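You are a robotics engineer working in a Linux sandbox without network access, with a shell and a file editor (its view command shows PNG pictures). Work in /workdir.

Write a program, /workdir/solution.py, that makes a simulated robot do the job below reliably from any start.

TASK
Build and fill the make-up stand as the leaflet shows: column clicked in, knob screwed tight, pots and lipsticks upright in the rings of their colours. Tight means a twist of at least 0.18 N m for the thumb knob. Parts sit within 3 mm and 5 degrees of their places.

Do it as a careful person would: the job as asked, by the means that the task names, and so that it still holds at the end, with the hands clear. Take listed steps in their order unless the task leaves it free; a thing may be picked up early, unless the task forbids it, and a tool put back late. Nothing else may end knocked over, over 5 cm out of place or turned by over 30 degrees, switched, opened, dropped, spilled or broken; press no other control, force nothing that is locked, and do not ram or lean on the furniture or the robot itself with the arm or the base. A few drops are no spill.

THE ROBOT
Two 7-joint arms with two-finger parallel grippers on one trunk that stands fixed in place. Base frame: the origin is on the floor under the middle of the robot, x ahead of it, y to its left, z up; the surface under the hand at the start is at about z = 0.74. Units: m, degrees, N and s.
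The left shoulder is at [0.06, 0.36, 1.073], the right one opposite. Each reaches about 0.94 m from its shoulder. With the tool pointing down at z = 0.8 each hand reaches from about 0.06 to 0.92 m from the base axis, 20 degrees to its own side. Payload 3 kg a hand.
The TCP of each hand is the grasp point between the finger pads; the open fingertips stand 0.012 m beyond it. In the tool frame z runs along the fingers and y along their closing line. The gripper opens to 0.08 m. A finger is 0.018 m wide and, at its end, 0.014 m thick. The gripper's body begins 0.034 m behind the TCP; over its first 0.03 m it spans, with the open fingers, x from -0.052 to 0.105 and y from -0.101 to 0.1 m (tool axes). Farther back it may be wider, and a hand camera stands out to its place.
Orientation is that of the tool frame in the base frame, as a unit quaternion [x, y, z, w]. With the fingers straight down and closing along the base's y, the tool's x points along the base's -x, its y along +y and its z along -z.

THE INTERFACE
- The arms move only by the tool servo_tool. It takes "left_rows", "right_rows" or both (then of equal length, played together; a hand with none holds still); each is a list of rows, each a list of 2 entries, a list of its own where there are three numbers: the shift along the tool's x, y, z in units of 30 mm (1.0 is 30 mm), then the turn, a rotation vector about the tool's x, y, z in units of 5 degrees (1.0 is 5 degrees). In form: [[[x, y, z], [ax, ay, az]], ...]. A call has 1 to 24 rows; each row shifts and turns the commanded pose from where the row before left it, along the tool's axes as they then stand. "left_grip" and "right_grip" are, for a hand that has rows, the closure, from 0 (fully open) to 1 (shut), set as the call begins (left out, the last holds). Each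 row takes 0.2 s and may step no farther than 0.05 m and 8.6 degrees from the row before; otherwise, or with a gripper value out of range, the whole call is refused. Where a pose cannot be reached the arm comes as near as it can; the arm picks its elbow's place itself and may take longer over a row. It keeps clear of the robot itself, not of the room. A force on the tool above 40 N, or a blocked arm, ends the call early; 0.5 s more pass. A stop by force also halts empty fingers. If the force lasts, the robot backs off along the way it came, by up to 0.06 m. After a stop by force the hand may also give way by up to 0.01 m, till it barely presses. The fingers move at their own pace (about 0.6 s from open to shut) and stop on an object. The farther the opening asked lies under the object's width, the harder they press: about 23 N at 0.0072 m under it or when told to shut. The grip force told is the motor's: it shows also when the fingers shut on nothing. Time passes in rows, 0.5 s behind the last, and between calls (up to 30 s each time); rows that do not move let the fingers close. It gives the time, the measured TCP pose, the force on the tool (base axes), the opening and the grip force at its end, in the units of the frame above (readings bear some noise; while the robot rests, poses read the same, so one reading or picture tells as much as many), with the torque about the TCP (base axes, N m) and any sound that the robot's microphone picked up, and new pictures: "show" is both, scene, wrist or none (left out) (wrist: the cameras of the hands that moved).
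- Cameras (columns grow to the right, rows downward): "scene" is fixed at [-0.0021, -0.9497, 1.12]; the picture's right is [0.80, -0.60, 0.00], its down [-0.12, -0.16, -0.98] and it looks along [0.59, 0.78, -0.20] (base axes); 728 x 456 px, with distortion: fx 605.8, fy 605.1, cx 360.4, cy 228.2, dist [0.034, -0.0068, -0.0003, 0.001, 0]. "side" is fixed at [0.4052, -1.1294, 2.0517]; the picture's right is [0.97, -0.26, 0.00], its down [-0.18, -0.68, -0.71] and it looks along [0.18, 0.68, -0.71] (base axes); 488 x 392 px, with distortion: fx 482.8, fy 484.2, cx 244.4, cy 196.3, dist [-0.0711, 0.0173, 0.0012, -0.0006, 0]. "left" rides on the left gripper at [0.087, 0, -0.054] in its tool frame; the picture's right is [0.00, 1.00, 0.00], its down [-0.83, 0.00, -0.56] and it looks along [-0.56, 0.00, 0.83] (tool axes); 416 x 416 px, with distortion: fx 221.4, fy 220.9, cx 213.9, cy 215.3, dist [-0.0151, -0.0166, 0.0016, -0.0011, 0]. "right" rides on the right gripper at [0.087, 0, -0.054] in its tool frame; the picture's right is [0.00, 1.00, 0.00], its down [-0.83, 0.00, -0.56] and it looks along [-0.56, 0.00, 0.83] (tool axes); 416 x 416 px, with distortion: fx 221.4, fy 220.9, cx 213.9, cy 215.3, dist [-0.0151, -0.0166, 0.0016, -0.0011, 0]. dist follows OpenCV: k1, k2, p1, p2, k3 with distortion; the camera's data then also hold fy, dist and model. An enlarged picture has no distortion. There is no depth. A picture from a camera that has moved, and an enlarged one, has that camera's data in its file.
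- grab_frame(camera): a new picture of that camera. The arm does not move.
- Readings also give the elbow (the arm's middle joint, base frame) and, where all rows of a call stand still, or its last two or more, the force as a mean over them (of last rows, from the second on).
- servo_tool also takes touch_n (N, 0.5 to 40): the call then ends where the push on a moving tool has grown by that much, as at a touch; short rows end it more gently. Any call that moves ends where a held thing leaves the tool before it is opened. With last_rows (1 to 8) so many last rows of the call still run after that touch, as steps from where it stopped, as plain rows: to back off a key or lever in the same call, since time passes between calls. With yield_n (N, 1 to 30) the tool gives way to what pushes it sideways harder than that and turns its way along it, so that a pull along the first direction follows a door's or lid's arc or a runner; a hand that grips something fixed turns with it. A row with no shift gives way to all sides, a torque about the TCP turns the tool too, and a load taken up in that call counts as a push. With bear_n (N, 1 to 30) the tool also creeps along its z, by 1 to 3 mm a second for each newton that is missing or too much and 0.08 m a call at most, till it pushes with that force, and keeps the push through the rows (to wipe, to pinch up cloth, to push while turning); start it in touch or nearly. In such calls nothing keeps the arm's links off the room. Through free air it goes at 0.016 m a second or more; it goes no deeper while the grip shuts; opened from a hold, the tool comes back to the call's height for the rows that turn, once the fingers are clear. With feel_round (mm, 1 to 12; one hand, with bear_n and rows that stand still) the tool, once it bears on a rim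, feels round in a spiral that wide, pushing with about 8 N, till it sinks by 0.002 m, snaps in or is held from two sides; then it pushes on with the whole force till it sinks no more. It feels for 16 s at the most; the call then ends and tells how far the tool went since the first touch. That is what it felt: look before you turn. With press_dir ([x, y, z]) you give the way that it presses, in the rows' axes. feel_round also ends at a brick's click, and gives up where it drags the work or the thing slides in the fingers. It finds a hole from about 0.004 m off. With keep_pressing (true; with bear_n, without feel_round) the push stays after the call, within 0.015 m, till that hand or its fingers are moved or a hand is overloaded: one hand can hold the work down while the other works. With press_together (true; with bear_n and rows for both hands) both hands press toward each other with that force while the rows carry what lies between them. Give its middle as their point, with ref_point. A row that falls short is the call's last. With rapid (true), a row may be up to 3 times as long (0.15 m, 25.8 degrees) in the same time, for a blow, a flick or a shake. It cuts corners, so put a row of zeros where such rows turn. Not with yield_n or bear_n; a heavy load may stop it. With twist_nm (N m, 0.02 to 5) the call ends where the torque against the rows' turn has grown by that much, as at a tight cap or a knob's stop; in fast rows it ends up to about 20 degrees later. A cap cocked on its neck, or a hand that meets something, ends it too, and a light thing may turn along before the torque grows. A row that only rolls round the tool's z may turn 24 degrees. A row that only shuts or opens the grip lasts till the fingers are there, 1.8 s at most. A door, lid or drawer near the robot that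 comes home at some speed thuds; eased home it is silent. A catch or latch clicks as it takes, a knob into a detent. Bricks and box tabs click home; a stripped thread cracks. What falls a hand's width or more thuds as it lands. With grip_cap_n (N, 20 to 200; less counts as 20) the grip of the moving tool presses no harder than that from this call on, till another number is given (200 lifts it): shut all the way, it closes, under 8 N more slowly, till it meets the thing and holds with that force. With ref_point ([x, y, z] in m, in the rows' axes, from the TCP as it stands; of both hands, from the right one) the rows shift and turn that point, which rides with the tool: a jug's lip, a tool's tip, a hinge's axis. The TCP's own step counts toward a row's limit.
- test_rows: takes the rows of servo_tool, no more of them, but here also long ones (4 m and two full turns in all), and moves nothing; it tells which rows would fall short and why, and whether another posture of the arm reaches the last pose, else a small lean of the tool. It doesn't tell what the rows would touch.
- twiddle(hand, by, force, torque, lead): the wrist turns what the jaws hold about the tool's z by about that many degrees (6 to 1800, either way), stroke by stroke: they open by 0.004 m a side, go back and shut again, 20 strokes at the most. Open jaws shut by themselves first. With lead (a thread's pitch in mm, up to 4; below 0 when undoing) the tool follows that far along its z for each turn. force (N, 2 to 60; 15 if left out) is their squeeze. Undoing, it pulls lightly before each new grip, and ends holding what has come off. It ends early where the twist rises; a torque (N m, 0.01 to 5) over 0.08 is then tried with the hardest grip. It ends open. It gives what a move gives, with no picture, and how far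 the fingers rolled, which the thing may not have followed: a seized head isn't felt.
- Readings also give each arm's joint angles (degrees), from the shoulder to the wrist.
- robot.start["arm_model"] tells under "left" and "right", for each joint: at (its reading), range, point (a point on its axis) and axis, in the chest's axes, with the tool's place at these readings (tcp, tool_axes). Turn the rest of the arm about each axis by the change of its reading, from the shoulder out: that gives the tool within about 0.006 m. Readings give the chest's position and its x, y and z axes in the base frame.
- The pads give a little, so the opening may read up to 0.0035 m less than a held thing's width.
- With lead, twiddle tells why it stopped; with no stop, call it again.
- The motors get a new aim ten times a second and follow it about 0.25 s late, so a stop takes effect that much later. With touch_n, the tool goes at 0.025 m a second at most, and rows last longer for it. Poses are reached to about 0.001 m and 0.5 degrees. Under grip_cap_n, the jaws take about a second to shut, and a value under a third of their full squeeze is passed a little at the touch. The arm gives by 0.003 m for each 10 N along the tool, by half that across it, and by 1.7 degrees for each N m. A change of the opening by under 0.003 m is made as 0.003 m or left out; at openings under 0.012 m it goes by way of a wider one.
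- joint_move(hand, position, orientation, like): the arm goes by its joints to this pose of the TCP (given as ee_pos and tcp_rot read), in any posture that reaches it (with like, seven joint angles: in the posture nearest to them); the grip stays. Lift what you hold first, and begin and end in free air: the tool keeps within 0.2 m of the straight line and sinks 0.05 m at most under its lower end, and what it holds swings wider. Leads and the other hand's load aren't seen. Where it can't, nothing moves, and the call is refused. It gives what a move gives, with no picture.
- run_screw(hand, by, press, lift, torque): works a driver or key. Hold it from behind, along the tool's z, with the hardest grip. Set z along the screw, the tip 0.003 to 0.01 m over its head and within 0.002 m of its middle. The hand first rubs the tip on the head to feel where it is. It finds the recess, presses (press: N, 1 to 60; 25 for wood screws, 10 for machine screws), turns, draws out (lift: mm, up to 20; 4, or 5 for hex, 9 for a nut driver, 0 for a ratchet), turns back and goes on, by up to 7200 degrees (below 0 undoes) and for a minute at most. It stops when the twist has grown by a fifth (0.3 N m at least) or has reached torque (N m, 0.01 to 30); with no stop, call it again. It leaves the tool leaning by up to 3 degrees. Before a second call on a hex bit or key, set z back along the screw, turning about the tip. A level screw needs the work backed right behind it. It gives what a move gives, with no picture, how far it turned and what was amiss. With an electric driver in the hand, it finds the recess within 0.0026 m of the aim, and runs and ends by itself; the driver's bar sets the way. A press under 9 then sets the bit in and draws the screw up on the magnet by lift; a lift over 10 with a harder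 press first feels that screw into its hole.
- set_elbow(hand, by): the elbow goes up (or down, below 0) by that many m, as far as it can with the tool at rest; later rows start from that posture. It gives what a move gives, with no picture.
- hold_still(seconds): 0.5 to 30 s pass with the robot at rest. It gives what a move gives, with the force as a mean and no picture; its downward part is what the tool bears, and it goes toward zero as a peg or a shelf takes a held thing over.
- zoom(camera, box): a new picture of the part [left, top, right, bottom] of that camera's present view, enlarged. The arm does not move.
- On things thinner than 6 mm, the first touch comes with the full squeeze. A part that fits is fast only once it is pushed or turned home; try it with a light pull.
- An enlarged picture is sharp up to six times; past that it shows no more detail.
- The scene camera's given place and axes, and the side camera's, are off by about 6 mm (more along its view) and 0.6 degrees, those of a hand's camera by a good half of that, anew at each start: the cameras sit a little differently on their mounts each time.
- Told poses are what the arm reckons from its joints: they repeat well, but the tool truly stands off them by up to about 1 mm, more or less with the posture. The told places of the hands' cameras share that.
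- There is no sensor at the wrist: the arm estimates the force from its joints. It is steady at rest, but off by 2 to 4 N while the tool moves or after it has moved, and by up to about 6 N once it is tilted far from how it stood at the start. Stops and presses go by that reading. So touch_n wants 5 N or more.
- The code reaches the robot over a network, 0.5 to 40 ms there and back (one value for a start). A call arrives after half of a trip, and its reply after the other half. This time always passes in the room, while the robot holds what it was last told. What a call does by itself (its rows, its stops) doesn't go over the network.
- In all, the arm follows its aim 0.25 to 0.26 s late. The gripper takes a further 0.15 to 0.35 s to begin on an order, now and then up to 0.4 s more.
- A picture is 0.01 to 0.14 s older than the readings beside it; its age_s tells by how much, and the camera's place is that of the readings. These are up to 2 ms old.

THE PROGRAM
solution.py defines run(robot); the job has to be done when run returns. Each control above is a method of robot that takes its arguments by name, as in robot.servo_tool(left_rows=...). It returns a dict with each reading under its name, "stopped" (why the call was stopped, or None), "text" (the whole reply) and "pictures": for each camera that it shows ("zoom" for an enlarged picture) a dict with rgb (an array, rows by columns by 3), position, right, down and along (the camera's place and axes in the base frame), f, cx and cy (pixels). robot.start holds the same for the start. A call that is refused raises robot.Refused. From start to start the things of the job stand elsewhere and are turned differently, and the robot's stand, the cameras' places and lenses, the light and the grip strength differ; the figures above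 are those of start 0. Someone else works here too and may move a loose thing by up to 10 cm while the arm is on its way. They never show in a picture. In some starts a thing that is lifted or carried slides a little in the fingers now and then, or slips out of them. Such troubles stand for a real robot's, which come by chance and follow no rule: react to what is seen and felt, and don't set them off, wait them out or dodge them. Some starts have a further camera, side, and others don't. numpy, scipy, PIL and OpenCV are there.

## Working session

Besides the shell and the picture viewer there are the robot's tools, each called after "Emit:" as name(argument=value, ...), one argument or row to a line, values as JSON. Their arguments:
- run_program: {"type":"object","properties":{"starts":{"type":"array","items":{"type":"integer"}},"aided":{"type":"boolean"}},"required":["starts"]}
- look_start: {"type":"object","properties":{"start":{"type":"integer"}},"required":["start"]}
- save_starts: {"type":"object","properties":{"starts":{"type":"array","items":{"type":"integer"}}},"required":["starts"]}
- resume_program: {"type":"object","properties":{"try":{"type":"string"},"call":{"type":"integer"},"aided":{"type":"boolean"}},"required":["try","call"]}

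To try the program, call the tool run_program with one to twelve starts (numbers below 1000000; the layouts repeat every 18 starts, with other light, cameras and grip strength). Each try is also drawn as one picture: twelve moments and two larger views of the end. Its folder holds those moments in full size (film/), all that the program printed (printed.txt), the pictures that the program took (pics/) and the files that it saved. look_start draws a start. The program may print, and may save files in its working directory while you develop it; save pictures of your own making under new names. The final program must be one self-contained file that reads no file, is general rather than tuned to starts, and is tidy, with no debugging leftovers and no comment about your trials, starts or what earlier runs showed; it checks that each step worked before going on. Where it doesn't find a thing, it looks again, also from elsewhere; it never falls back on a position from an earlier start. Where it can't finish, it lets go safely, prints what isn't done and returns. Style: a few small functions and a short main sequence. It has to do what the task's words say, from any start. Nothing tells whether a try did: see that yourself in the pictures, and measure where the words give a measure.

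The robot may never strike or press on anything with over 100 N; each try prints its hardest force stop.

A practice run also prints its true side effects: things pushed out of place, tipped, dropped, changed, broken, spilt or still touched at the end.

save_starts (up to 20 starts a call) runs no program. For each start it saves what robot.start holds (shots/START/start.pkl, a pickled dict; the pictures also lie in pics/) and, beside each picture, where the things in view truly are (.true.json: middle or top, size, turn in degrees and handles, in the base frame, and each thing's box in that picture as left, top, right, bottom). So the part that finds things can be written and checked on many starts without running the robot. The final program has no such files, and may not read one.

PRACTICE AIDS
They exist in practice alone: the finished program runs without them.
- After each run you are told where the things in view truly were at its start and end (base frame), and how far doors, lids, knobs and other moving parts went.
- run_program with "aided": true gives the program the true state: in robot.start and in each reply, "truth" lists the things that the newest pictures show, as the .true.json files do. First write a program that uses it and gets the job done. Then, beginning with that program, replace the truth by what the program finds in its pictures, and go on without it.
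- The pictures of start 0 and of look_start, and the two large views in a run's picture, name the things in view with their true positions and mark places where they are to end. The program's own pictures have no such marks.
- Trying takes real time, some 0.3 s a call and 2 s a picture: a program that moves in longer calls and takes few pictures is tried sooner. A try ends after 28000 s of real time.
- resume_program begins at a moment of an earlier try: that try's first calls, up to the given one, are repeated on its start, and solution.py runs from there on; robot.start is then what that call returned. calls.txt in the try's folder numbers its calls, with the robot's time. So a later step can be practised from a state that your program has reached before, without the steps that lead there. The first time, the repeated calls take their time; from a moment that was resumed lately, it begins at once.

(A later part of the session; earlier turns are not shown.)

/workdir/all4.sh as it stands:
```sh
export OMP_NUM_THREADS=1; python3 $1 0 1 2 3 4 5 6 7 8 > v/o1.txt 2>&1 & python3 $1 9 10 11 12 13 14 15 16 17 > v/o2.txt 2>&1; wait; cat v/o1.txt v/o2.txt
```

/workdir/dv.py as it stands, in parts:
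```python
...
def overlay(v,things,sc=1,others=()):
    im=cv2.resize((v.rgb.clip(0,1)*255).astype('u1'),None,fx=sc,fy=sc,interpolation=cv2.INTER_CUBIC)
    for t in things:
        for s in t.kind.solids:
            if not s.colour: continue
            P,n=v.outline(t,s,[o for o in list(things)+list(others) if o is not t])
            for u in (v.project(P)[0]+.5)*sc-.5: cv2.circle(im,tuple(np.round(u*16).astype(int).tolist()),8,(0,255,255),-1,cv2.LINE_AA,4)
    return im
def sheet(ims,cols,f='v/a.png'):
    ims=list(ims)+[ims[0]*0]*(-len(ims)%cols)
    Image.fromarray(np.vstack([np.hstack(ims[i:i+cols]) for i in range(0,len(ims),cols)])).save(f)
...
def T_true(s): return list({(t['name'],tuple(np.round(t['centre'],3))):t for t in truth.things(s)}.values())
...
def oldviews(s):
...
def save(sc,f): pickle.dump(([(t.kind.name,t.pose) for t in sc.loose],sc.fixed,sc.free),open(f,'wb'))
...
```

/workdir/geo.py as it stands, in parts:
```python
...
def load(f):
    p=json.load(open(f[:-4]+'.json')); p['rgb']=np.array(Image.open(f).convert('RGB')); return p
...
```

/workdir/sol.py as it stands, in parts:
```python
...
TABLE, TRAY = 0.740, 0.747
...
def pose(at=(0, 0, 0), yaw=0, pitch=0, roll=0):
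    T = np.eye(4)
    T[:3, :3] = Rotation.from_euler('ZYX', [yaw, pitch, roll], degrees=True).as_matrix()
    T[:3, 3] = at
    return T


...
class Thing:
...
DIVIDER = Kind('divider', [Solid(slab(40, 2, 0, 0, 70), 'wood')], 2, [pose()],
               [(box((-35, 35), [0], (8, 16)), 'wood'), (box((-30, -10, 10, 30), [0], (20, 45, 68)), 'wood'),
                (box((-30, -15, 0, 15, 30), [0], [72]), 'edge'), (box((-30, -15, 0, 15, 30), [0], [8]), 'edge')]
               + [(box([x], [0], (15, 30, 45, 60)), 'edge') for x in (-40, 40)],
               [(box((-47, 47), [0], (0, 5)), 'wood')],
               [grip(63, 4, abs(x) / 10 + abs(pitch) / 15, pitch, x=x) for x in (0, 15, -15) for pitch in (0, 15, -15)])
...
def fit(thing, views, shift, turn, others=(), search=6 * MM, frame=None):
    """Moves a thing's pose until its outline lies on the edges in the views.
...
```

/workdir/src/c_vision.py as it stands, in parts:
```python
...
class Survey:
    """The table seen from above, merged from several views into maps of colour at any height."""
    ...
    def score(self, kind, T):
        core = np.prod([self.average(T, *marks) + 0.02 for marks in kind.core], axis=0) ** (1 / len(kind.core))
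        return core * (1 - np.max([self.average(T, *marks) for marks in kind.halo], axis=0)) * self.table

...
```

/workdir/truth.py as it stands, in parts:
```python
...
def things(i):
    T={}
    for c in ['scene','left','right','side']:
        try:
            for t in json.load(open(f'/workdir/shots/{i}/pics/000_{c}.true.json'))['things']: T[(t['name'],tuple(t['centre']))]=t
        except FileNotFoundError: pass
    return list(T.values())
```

View /workdir/start0/pics/000_side.png

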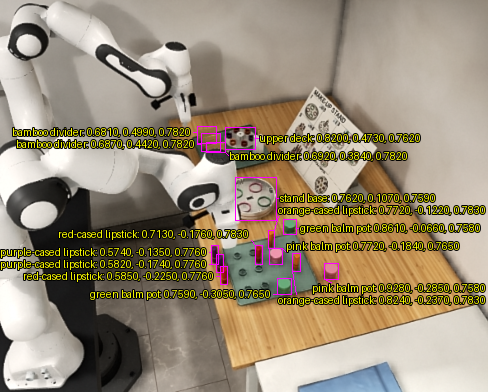

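```bash
cd /workdir && ls runs && cat truth.py && ls shots && cat t3.py && python3 -c "
import truth
for t in truth.things(0): print(t)
" | head -30; cat runs/010_start21/calls.txt | cut -c1-150 | head -40
```

```text
002_start8
003_start0
005_start0
006_start0
006_start1
006_start2
006_start3
006_start4
006_start5
006_start6
006_start7
006_start8
007_start10
007_start11
007_start12
007_start13
007_start14
007_start15
007_start16
007_start17
007_start9
008_start0
009_start0
010_start21
import json,numpy as np
def things(i):
    T={}
    for c in ['scene','left','right','side']:
        try:
            for t in json.load(open(f'/workdir/shots/{i}/pics/000_{c}.true.json'))['things']: T[(t['name'],tuple(t['centre']))]=t
        except FileNotFoundError: pass
    return list(T.values())
0
1
10
1001
11
12
13
14
15
16
17
18
19
2
26
3
4
5
5003
6
7
777777
8
9
from dv import *
vs,_=pickle.load(open('runs/010_start21/views.pkl','rb')); t0=time.time()
S,sc=detect(vs); print(time.time()-t0,[t.kind.name for t in sc.loose]); print(errs(sc,21).T)
print([ (t.pose[:3,3]*1000,heading(t.pose[:3,2]),t.pose[2,0]) for t in sc.loose if t.kind is COLUMN])
ims=[overlay(v,sc.loose) for v in vs]; tm=topmap(S,sc); top=np.zeros((416,416*2,3),'u1'); top[:tm.shape[0],:tm.shape[1]]=tm
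sheet(ims+[top[:,:416],top[:,416:]],4)
{'name': 'stand base', 'centre': [0.762, 0.107, 0.759], 'size': [0.191, 0.191, 0.038], 'yaw': -173.0, 'tilt': 0, 'foot_top_z': [0.74, 0.778], 'box': [235, 177, 276, 220]}
{'name': 'pink balm pot', 'centre': [0.772, -0.184, 0.765], 'size': [0.042, 0.042, 0.036], 'yaw': -20.0, 'tilt': 0, 'foot_top_z': [0.747, 0.783], 'box': [269, 248, 282, 264]}
{'name': 'green balm pot', 'centre': [0.861, -0.066, 0.758], 'size': [0.042, 0.042, 0.036], 'yaw': 52.0, 'tilt': 0, 'foot_top_z': [0.74, 0.776], 'box': [283, 219, 296, 234]}
{'name': 'pink balm pot', 'centre': [0.928, -0.285, 0.758], 'size': [0.042, 0.042, 0.036], 'yaw': -140.0, 'tilt': 0, 'foot_top_z': [0.74, 0.776], 'box': [324, 263, 338, 279]}
{'name': 'green balm pot', 'centre': [0.759, -0.305, 0.765], 'size': [0.042, 0.042, 0.036], 'yaw': 122.0, 'tilt': 0, 'foot_top_z': [0.747, 0.783], 'box': [277, 278, 291, 294]}
{'name': 'bamboo divider', 'centre': [0.681, 0.499, 0.782], 'size': [0.08, 0.004, 0.07], 'yaw': 5.0, 'tilt': 0, 'foot_top_z': [0.747, 0.817], 'box': [197, 126, 216, 143]}
{'name': 'bamboo divider', 'centre': [0.687, 0.442, 0.782], 'size': [0.08, 0.004, 0.07], 'yaw': 5.0, 'tilt': 0, 'foot_top_z': [0.747, 0.817], 'box': [201, 133, 220, 151]}
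{'name': 'bamboo divider', 'centre': [0.692, 0.384, 0.782], 'size': [0.08, 0.004, 0.07], 'yaw': 5.0, 'tilt': 0, 'foot_top_z': [0.747, 0.817], 'box': [206, 142, 225, 152]}
{'name': 'bamboo divider', 'centre': [0.698, 0.326, 0.782], 'size': [0.08, 0.004, 0.07], 'yaw': 5.0, 'tilt': 0, 'foot_top_z': [0.747, 0.817]}
{'name': 'upper deck', 'centre': [0.82, 0.473, 0.762], 'size': [0.136, 0.136, 0.03], 'yaw': -85.0, 'tilt': 0, 'foot_top_z': [0.747, 0.777], 'box': [225, 127, 255, 149]}
{'name': 'red-cased lipstick', 'centre': [0.713, -0.176, 0.783], 'size': [0.02, 0.02, 0.072], 'yaw': -159.0, 'tilt': 0, 'foot_top_z': [0.747, 0.819], 'box': [255, 245, 262, 264]}
{'name': 'purple-cased lipstick', 'centre': [0.582, -0.174, 0.776], 'size': [0.02, 0.02, 0.072], 'yaw': -23.0, 'tilt': 0, 'foot_top_z': [0.74, 0.812], 'box': [216, 254, 223, 272]}
{'name': 'orange-cased lipstick', 'centre': [0.772, -0.122, 0.783], 'size': [0.02, 0.02, 0.072], 'yaw': 71.0, 'tilt': 0, 'foot_top_z': [0.747, 0.819], 'box': [268, 230, 274, 248]}
{'name': 'red-cased lipstick', 'centre': [0.585, -0.225, 0.776], 'size': [0.02, 0.02, 0.072], 'yaw': -112.0, 'tilt': 0, 'foot_top_z': [0.74, 0.812], 'box': [220, 266, 227, 284]}
{'name': 'purple-cased lipstick', 'centre': [0.574, -0.135, 0.776], 'size': [0.02, 0.02, 0.072], 'yaw': -162.0, 'tilt': 0, 'foot_top_z': [0.74, 0.812], 'box': [211, 245, 218, 264]}
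{'name': 'orange-cased lipstick', 'centre': [0.824, -0.237, 0.783], 'size': [0.02, 0.02, 0.072], 'yaw': -19.0, 'tilt': 0, 'foot_top_z': [0.747, 0.819], 'box': [292, 253, 300, 271]}
1 0.1 s zoom
2 0.1 s zoom
3 0.2 s zoom
4 0.2 s zoom
5 3.0 s servo_tool
6 5.3 s servo_tool
7 5.3 s zoom
8 5.3 s zoom
9 7.4 s servo_tool
10 7.5 s zoom
11 9.6 s servo_tool
12 9.6 s zoom
13 13.3 s servo_tool
14 15.9 s servo_tool
15 15.9 s zoom
16 16.0 s zoom
17 18.2 s servo_tool
18 18.2 s zoom
19 20.5 s servo_tool
20 20.5 s zoom
21 24.5 s servo_tool
```

```bash
cd /workdir && ls -t v | head -80 | tr '\n' ' '; echo; for r in 002_start8 003_start0 005_start0 008_start0 009_start0; do echo $r; ls runs/$r/pics | grep png | tr '\n' ' '; echo; done; cat mont.py
```

```text
o2.txt top17.png scene17.pkl o1.txt top8.png scene8.pkl top16.png scene16.pkl top7.png scene7.pkl top15.png scene15.pkl top6.png scene6.pkl top14.png scene14.pkl top5.png scene5.pkl top13.png scene13.pkl top4.png scene4.pkl top12.png scene12.pkl top3.png scene3.pkl top11.png scene11.pkl top2.png scene2.pkl top10.png top1.png scene10.pkl scene1.pkl top0.png scene0.pkl top9.png scene9.pkl a.png o1.png o0.png b.png all_scene_b.png all_scene_a.png all_right.png all_left.png 
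002_start8
000_left.png 000_right.png 000_scene.png 000_side.png 001_zoom.png 002_zoom.png 003_zoom.png 004_zoom.png 005_zoom.png 006_zoom.png 007_zoom.png 
003_start0
000_left.png 000_right.png 000_scene.png 000_side.png 001_zoom.png 004_zoom.png 005_zoom.png 008_zoom.png 009_zoom.png 011_zoom.png 012_zoom.png 015_zoom.png 016_zoom.png 018_zoom.png 019_zoom.png 022_zoom.png 024_zoom.png 026_zoom.png 029_zoom.png 031_zoom.png 033_zoom.png 036_zoom.png 038_zoom.png 
005_start0
000_left.png 000_right.png 000_scene.png 000_side.png 002_zoom.png 003_zoom.png 004_zoom.png 006_zoom.png 007_zoom.png 008_zoom.png 010_zoom.png 011_zoom.png 012_zoom.png 032_zoom.png 035_zoom.png 039_zoom.png 041_zoom.png 044_zoom.png 046_zoom.png 048_zoom.png 051_zoom.png 053_zoom.png 056_zoom.png 058_zoom.png 061_zoom.png 
008_start0
000_left.png 000_right.png 000_scene.png 000_side.png 005_left.png 007_scene.png 008_scene.png 009_scene.png 010_scene.png 011_scene.png 012_scene.png 013_scene.png 014_scene.png 015_scene.png 016_zoom.png 023_zoom.png 026_zoom.png 
009_start0
000_left.png 000_right.png 000_scene.png 000_side.png 005_left.png 007_scene.png 008_scene.png 009_scene.png 010_scene.png 011_scene.png 012_scene.png 013_scene.png 014_scene.png 015_scene.png 016_zoom.png 025_zoom.png 
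import sys,glob
from PIL import Image, ImageDraw
# usage: mont.py out cols [scale] files...
out=sys.argv[1]; cols=int(sys.argv[2]); sc=float(sys.argv[3]); fs=sys.argv[4:]
ims=[Image.open(f).convert('RGB') for f in fs]
ims=[i.resize((int(i.width*sc),int(i.height*sc)),Image.LANCZOS) for i in ims]
w=max(i.width for i in ims); h=max(i.height for i in ims)
W=Image.new('RGB',(w*cols,h*((len(ims)+cols-1)//cols)))
for k,i in enumerate(ims):
    ImageDraw.Draw(i).text((3,3),fs[k].split('/')[-1][:-4],fill=(255,255,0))
    W.paste(i,((k%cols)*w,(k//cols)*h))
W.save(out)
```

```bash
cd /workdir && P=runs/003_start0/pics; python3 mont.py v/a.png 4 1 $P/005_zoom.png $P/009_zoom.png $P/012_zoom.png $P/016_zoom.png $P/019_zoom.png $P/022_zoom.png $P/024_zoom.png $P/026_zoom.png $P/029_zoom.png $P/031_zoom.png $P/033_zoom.png $P/036_zoom.png
```

```text
(no output)
```

View /workdir/v/a.png

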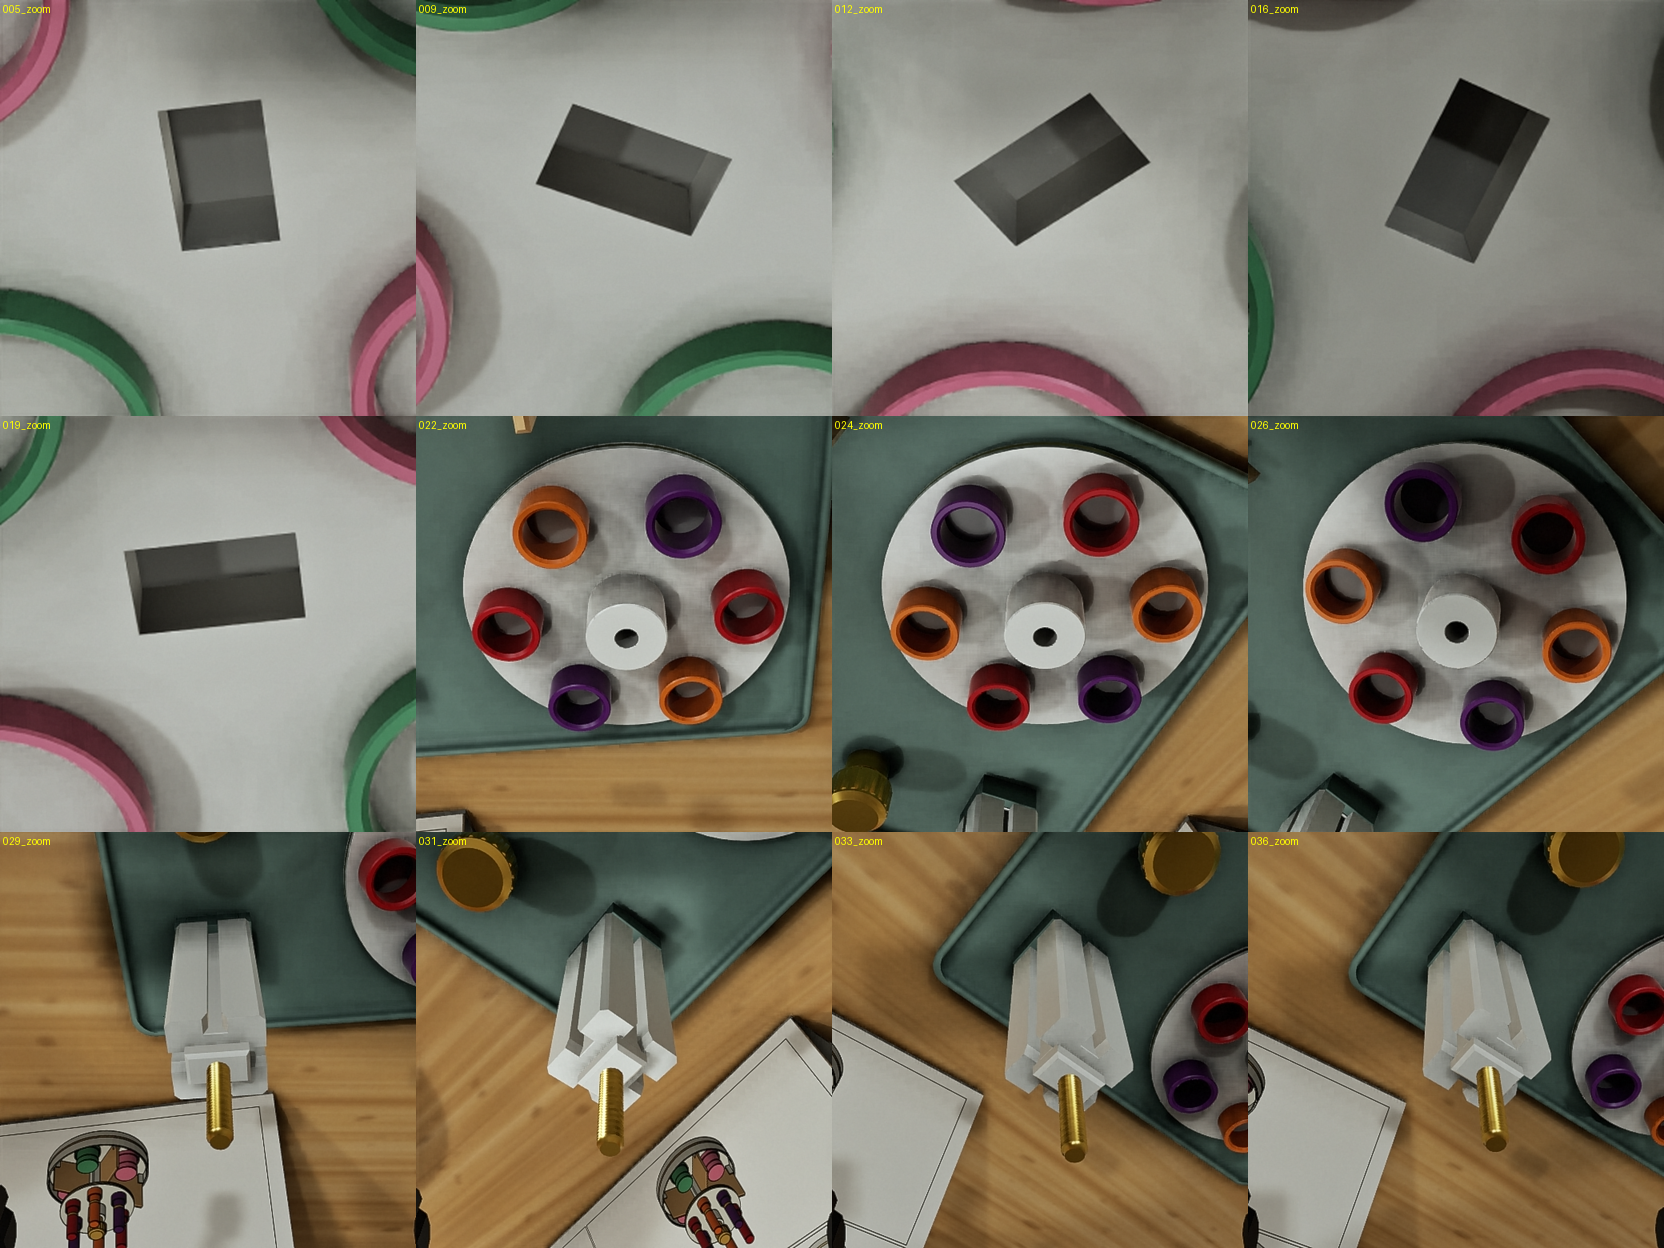

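```bash
cd /workdir && P=runs/003_start0/pics; Q=runs/005_start0/pics; python3 mont.py v/a.png 4 1 $P/004_zoom.png $P/008_zoom.png $P/011_zoom.png $P/038_zoom.png $Q/032_zoom.png $Q/039_zoom.png $Q/051_zoom.png $Q/058_zoom.png
```

```text
(no output)
```

View /workdir/v/a.png

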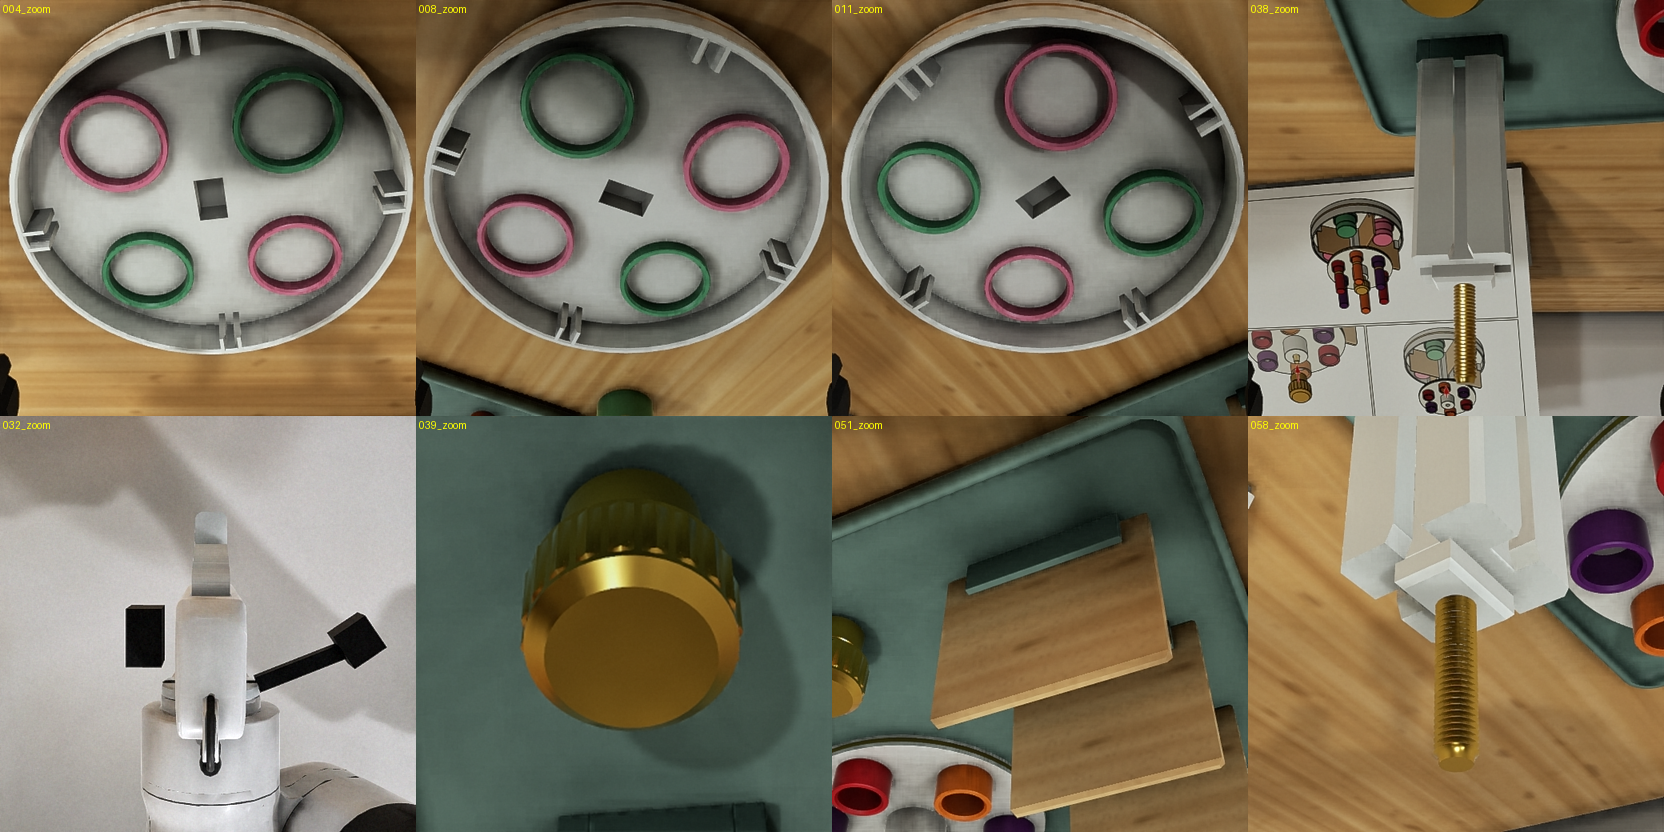

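```bash
cd /workdir && cat > t6.py <<'E'
from dv import *
import sys,os
def views(s):
    f=f'v/views{s}.pkl'
    if not os.path.exists(f):
        vs=oldviews(s)
        for v in vs: v.maps={}
        pickle.dump(vs,open(f,'wb'))
    return pickle.load(open(f,'rb'))
if __name__=='__main__':
  for s in map(int,sys.argv[1:]):
    t0=time.time(); S=Survey(views(s)); TT=[t for t in T_true(s) if 'divider' in t['name']]
    poses=[pose((0,0,TRAY),yaw) for yaw in np.arange(0,180,10)]
    sc=np.array([S.score(DIVIDER,T) for T in poses]); best=sc.max(0); out=[]
    for k in range(40):
        i,j=np.unravel_index(best.argmax(),best.shape); T=pose((*S.GRID[i,j],0))@poses[sc[:,i,j].argmax()]; q=best[i,j]
        best[norm(S.GRID-S.GRID[i,j],axis=-1)<0.012]=-1
        th=Thing(DIVIDER,T); m=fit(th,S.views,(4,4,2),(0,0,6))
        d=[norm(th.pose[:2,3]-t['centre'][:2]) for t in TT]; ok=min(d)<.005
        out.append((k,q,m,int(np.argmin(d)) if ok else -1))
    tr={}
    for k,q,m,i in out:
        if i>=0 and i not in tr: tr[i]='%d:%.2f/%.2f'%(k,q,m)
    g=sorted([o for o in out if o[3]<0],key=lambda o:-o[2])[:3]
    print(s,'%.0fs'%(time.time()-t0),len(TT),list(tr.values()),'ghost',['%d:%.2f/%.2f'%o[:3] for o in g])
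E
sh all4.sh t6.py
```

```text
0 2s 4 ['0:0.89/0.60', '1:0.85/0.65', '2:0.72/0.76', '38:0.57/0.70'] ghost ['19:0.62/0.59', '37:0.57/0.56', '28:0.59/0.56']
1 1s 4 ['0:0.89/0.89', '1:0.87/0.77', '2:0.65/0.66', '10:0.60/0.92'] ghost ['4:0.65/0.55', '22:0.57/0.51', '20:0.57/0.47']
2 1s 4 ['0:0.90/0.69', '1:0.78/0.83', '20:0.63/0.75'] ghost ['28:0.62/0.54', '10:0.67/0.51', '34:0.60/0.51']
3 1s 4 ['0:0.88/0.89', '1:0.87/0.83', '2:0.68/0.87', '4:0.68/0.79'] ghost ['23:0.60/0.56', '14:0.62/0.56', '28:0.59/0.52']
4 1s 4 ['0:0.91/0.80', '1:0.85/1.00', '2:0.69/0.73', '3:0.66/0.84'] ghost ['38:0.56/0.70', '15:0.60/0.54', '7:0.64/0.53']
5 1s 4 ['0:0.92/0.81', '1:0.90/0.78', '2:0.89/0.87', '7:0.65/0.71'] ghost ['4:0.69/0.60', '13:0.62/0.57', '20:0.61/0.52']
6 1s 4 ['0:0.90/0.74', '1:0.87/0.81', '2:0.87/0.78', '3:0.73/0.81'] ghost ['4:0.70/0.52', '10:0.62/0.49', '32:0.57/0.46']
7 1s 4 ['0:0.90/0.74', '1:0.90/0.76', '2:0.85/0.82', '15:0.62/0.72'] ghost ['19:0.62/0.57', '12:0.62/0.48', '37:0.59/0.45']
8 1s 4 ['0:0.90/0.65', '1:0.90/0.82', '2:0.82/0.83', '18:0.57/0.71'] ghost ['31:0.55/0.59', '9:0.62/0.57', '8:0.62/0.57']
9 2s 4 ['0:0.89/0.85', '2:0.69/0.80', '10:0.66/0.97', '15:0.64/0.82'] ghost ['3:0.68/0.66', '1:0.69/0.54', '4:0.67/0.49']
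10 1s 4 ['0:0.91/0.80', '1:0.90/0.76', '2:0.88/0.85', '6:0.65/0.70'] ghost ['15:0.60/0.61', '23:0.58/0.55', '4:0.65/0.53']
11 1s 4 ['0:0.91/0.86', '7:0.64/0.84', '9:0.64/0.74', '13:0.63/0.82'] ghost ['3:0.66/0.50', '20:0.62/0.47', '19:0.62/0.41']
12 1s 4 ['0:0.91/0.79', '1:0.90/0.80', '2:0.89/0.64', '4:0.71/0.82'] ghost ['39:0.58/0.56', '7:0.70/0.54', '20:0.63/0.48']
13 1s 4 ['0:0.88/0.65', '1:0.78/0.91'] ghost ['3:0.67/0.66', '2:0.68/0.55', '4:0.67/0.52']
14 1s 4 ['0:0.84/0.76', '1:0.81/0.75', '10:0.62/0.91', '28:0.58/0.83'] ghost ['19:0.60/0.51', '14:0.61/0.49', '37:0.56/0.49']
15 1s 4 ['0:0.92/0.74', '1:0.77/0.70', '2:0.70/0.72', '3:0.70/0.77'] ghost ['15:0.62/0.63', '9:0.65/0.44', '7:0.65/0.43']
16 1s 4 ['0:0.91/0.75', '1:0.90/0.79', '2:0.87/0.76', '26:0.60/0.69'] ghost ['20:0.61/0.46', '11:0.64/0.45', '17:0.61/0.44']
17 1s 4 ['0:0.85/0.74', '1:0.76/0.91', '20:0.61/0.74', '28:0.60/0.79'] ghost ['12:0.64/0.46', '21:0.60/0.44', '9:0.64/0.43']
```

```bash
cd /workdir && cat > t7.py <<'E'
from t6 import *
ims=[]
for s in (13,2):
    vs=views(s)[:2]; TT=[t for t in T_true(s) if 'divider' in t['name']]
    th=[Thing(DIVIDER,pose((*t['centre'][:2],.747),t['yaw'])) for t in TT]
    for v in vs: ims.append(overlay(v,[],1))
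    print([t['centre'] for t in TT])
vs=pickle.load(open('runs/010_start21/views.pkl','rb'))[0]
ims+=[overlay(v,[],1) for v in vs[:4]]
sheet(ims,4)
E
python3 t7.py
```

```text
[[0.651, 0.508, 0.782], [0.648, 0.45, 0.782], [0.645, 0.392, 0.782], [0.642, 0.334, 0.782]]
[[0.698, 0.514, 0.782], [0.7, 0.456, 0.782], [0.702, 0.398, 0.782], [0.704, 0.34, 0.782]]
```

View /workdir/v/a.png

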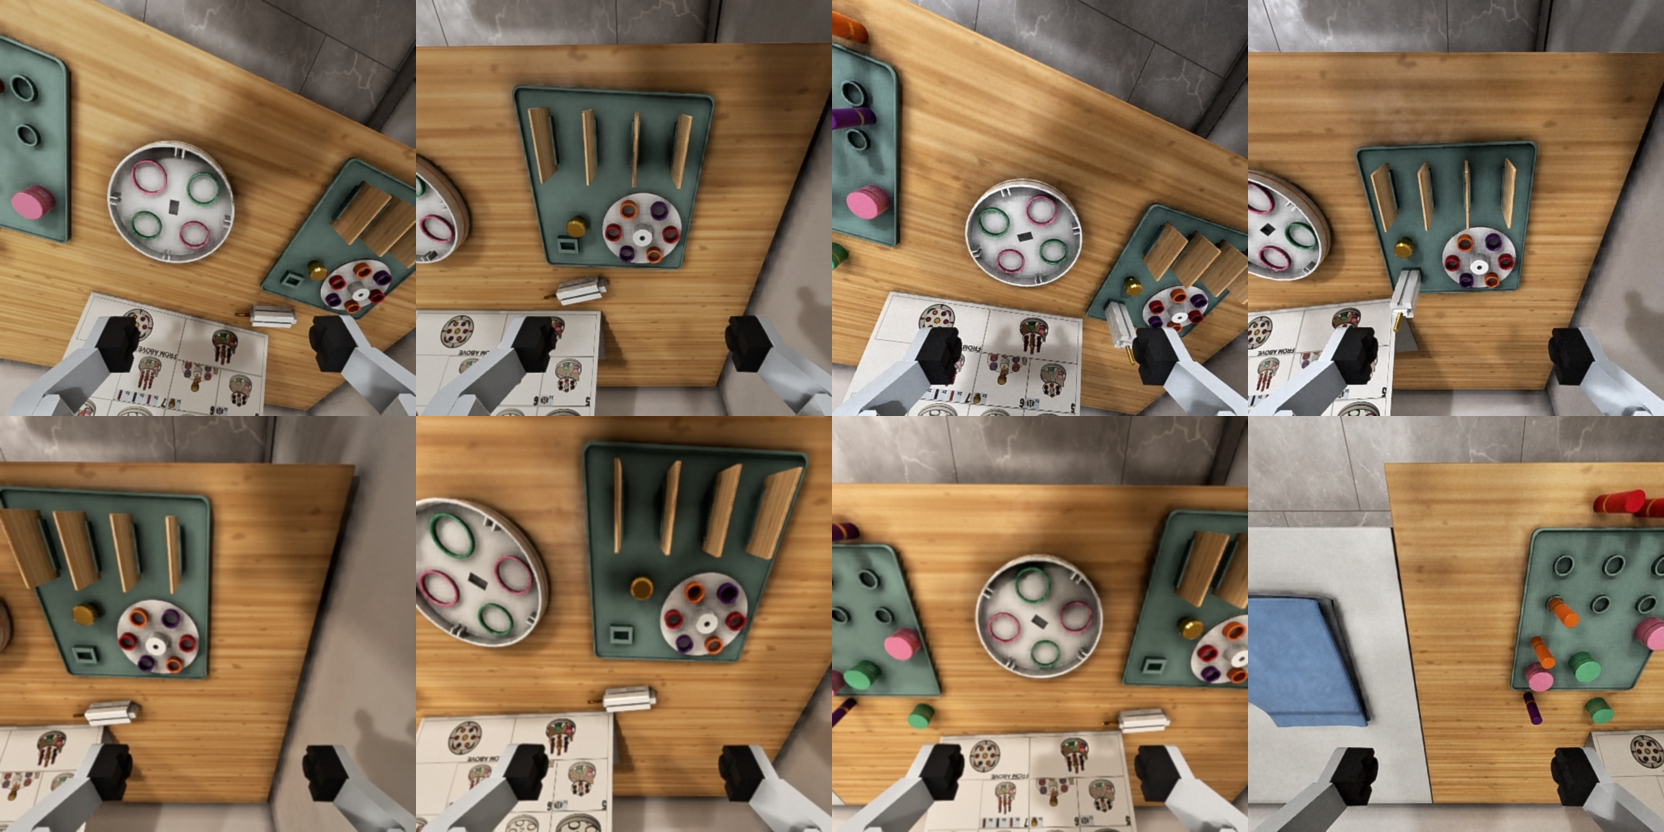

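```bash
cd /workdir && python3 - <<'E'
from PIL import Image
import pickle, numpy as np
st=pickle.load(open('shots/0/start.pkl','rb'))
a=Image.fromarray(st['pictures']['side']['rgb']).crop((260,70,400,210)).resize((700,700),Image.BICUBIC)
b=Image.fromarray(st['pictures']['scene']['rgb'])
W=Image.new('RGB',(1430,700)); W.paste(a,(0,0)); W.paste(b,(700,0)); W.save('v/a.png')
E
```

```text
(no output)
```

View /workdir/v/a.png

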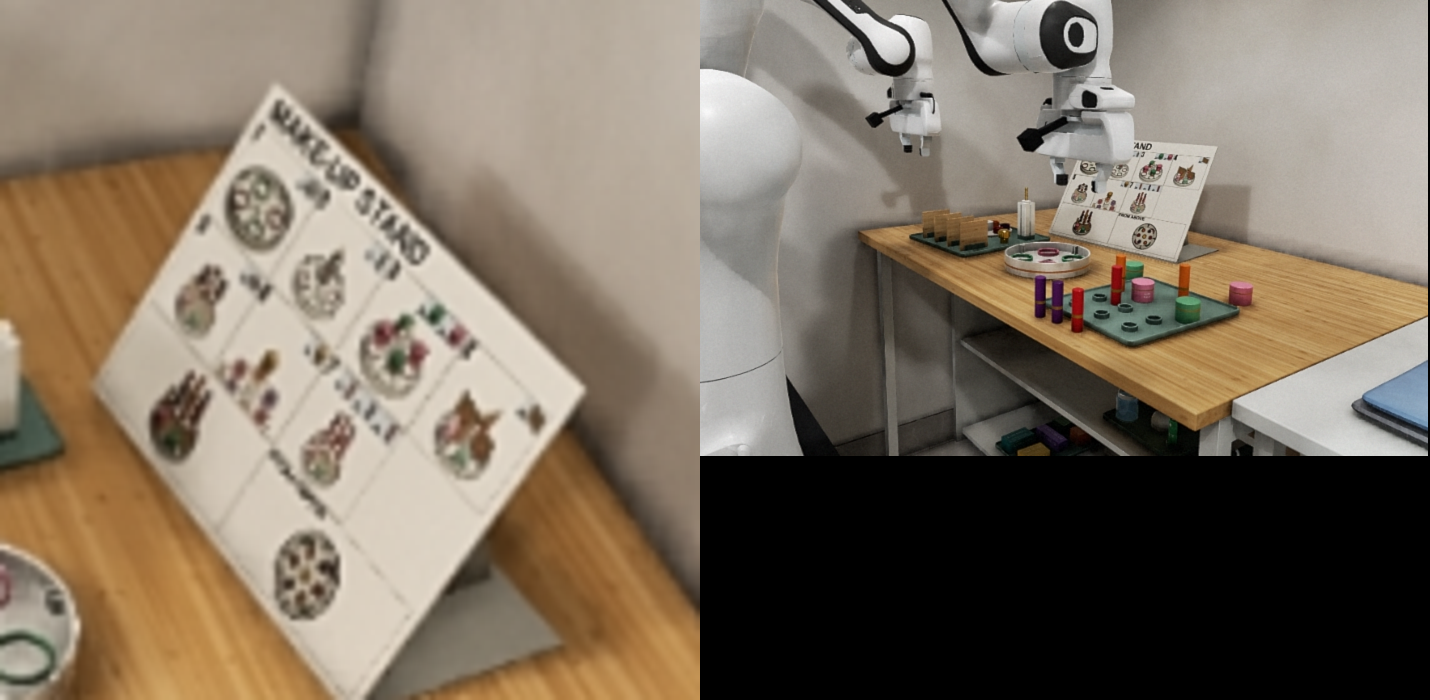

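```bash
cd /workdir && python3 - <<'E'
import pickle, numpy as np
st=pickle.load(open('shots/0/start.pkl','rb'))['pictures']
def ray(c,u,v):
    p=st[c]; return np.array(p['position']), np.array(p['along'])+np.array(p['right'])*(u-p['cx'])/p['f']+np.array(p['down'])*(v-p['cy'])/p['f']
def tri(*R):
    A=0;b=0
    for o,d in R:
        d=d/np.linalg.norm(d);M=np.eye(3)-np.outer(d,d);A=A+M;b=b+M@o
    return np.linalg.solve(A,b)
def onz(r,z): return r[0]+r[1]*(z-r[0][2])/r[1][2]
print(tri(ray('side',376.6,147.6),ray('scene',517,146)).round(3))
print(tri(ray('side',278.2,146.8),ray('scene',351,232)).round(3), onz(ray('side',278.2,146.8),.743).round(3))
print(onz(ray('scene',481,259),.743).round(3))
E
python3 - <<'E'
from t6 import *
for s in (0,3,13):
  v=pickle.load(open('runs/010_start21/views.pkl','rb'))[0][2]
def onz(v,u,w,z):
    d=v.camera[:3,:3]@np.r_[(np.array([u,w])-v.middle)/v.f,1]; return v.camera[:3,3]+d*(z-v.camera[2,3])/d[2]
print(onz(v,943-832,737-416,.743)*1000,onz(v,1122-832,731-416,.743)*1000)
E
```

```text
[ 1.161 -0.027  1.026]
[0.947 0.344 0.784] [0.966 0.39  0.743]
[1.129 0.045 0.743]
[1006.62 -126.53  743.  ] [982.97 293.67 743.  ]
```

```bash
cd /workdir && python3 - <<'E'
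from t6 import *
vs=pickle.load(open('runs/010_start21/views.pkl','rb'))[0]
def ray(v,u,w): return v.camera[:3,3], v.camera[:3,:3]@np.r_[(np.array([u,w])-v.middle)/v.f,1]
def tri(*R):
    A=0;b=0
    for o,d in R:
        d=d/np.linalg.norm(d);M=np.eye(3)-np.outer(d,d);A=A+M;b=b+M@o
    return np.linalg.solve(A,b)*1000
print(tri(ray(vs[0],107,311),ray(vs[1],196,298),ray(vs[2],290,315)))
sheet([overlay(v,[],1) for v in vs[2:]],4)
E
```

```text
[986.48 291.64 744.88]
```

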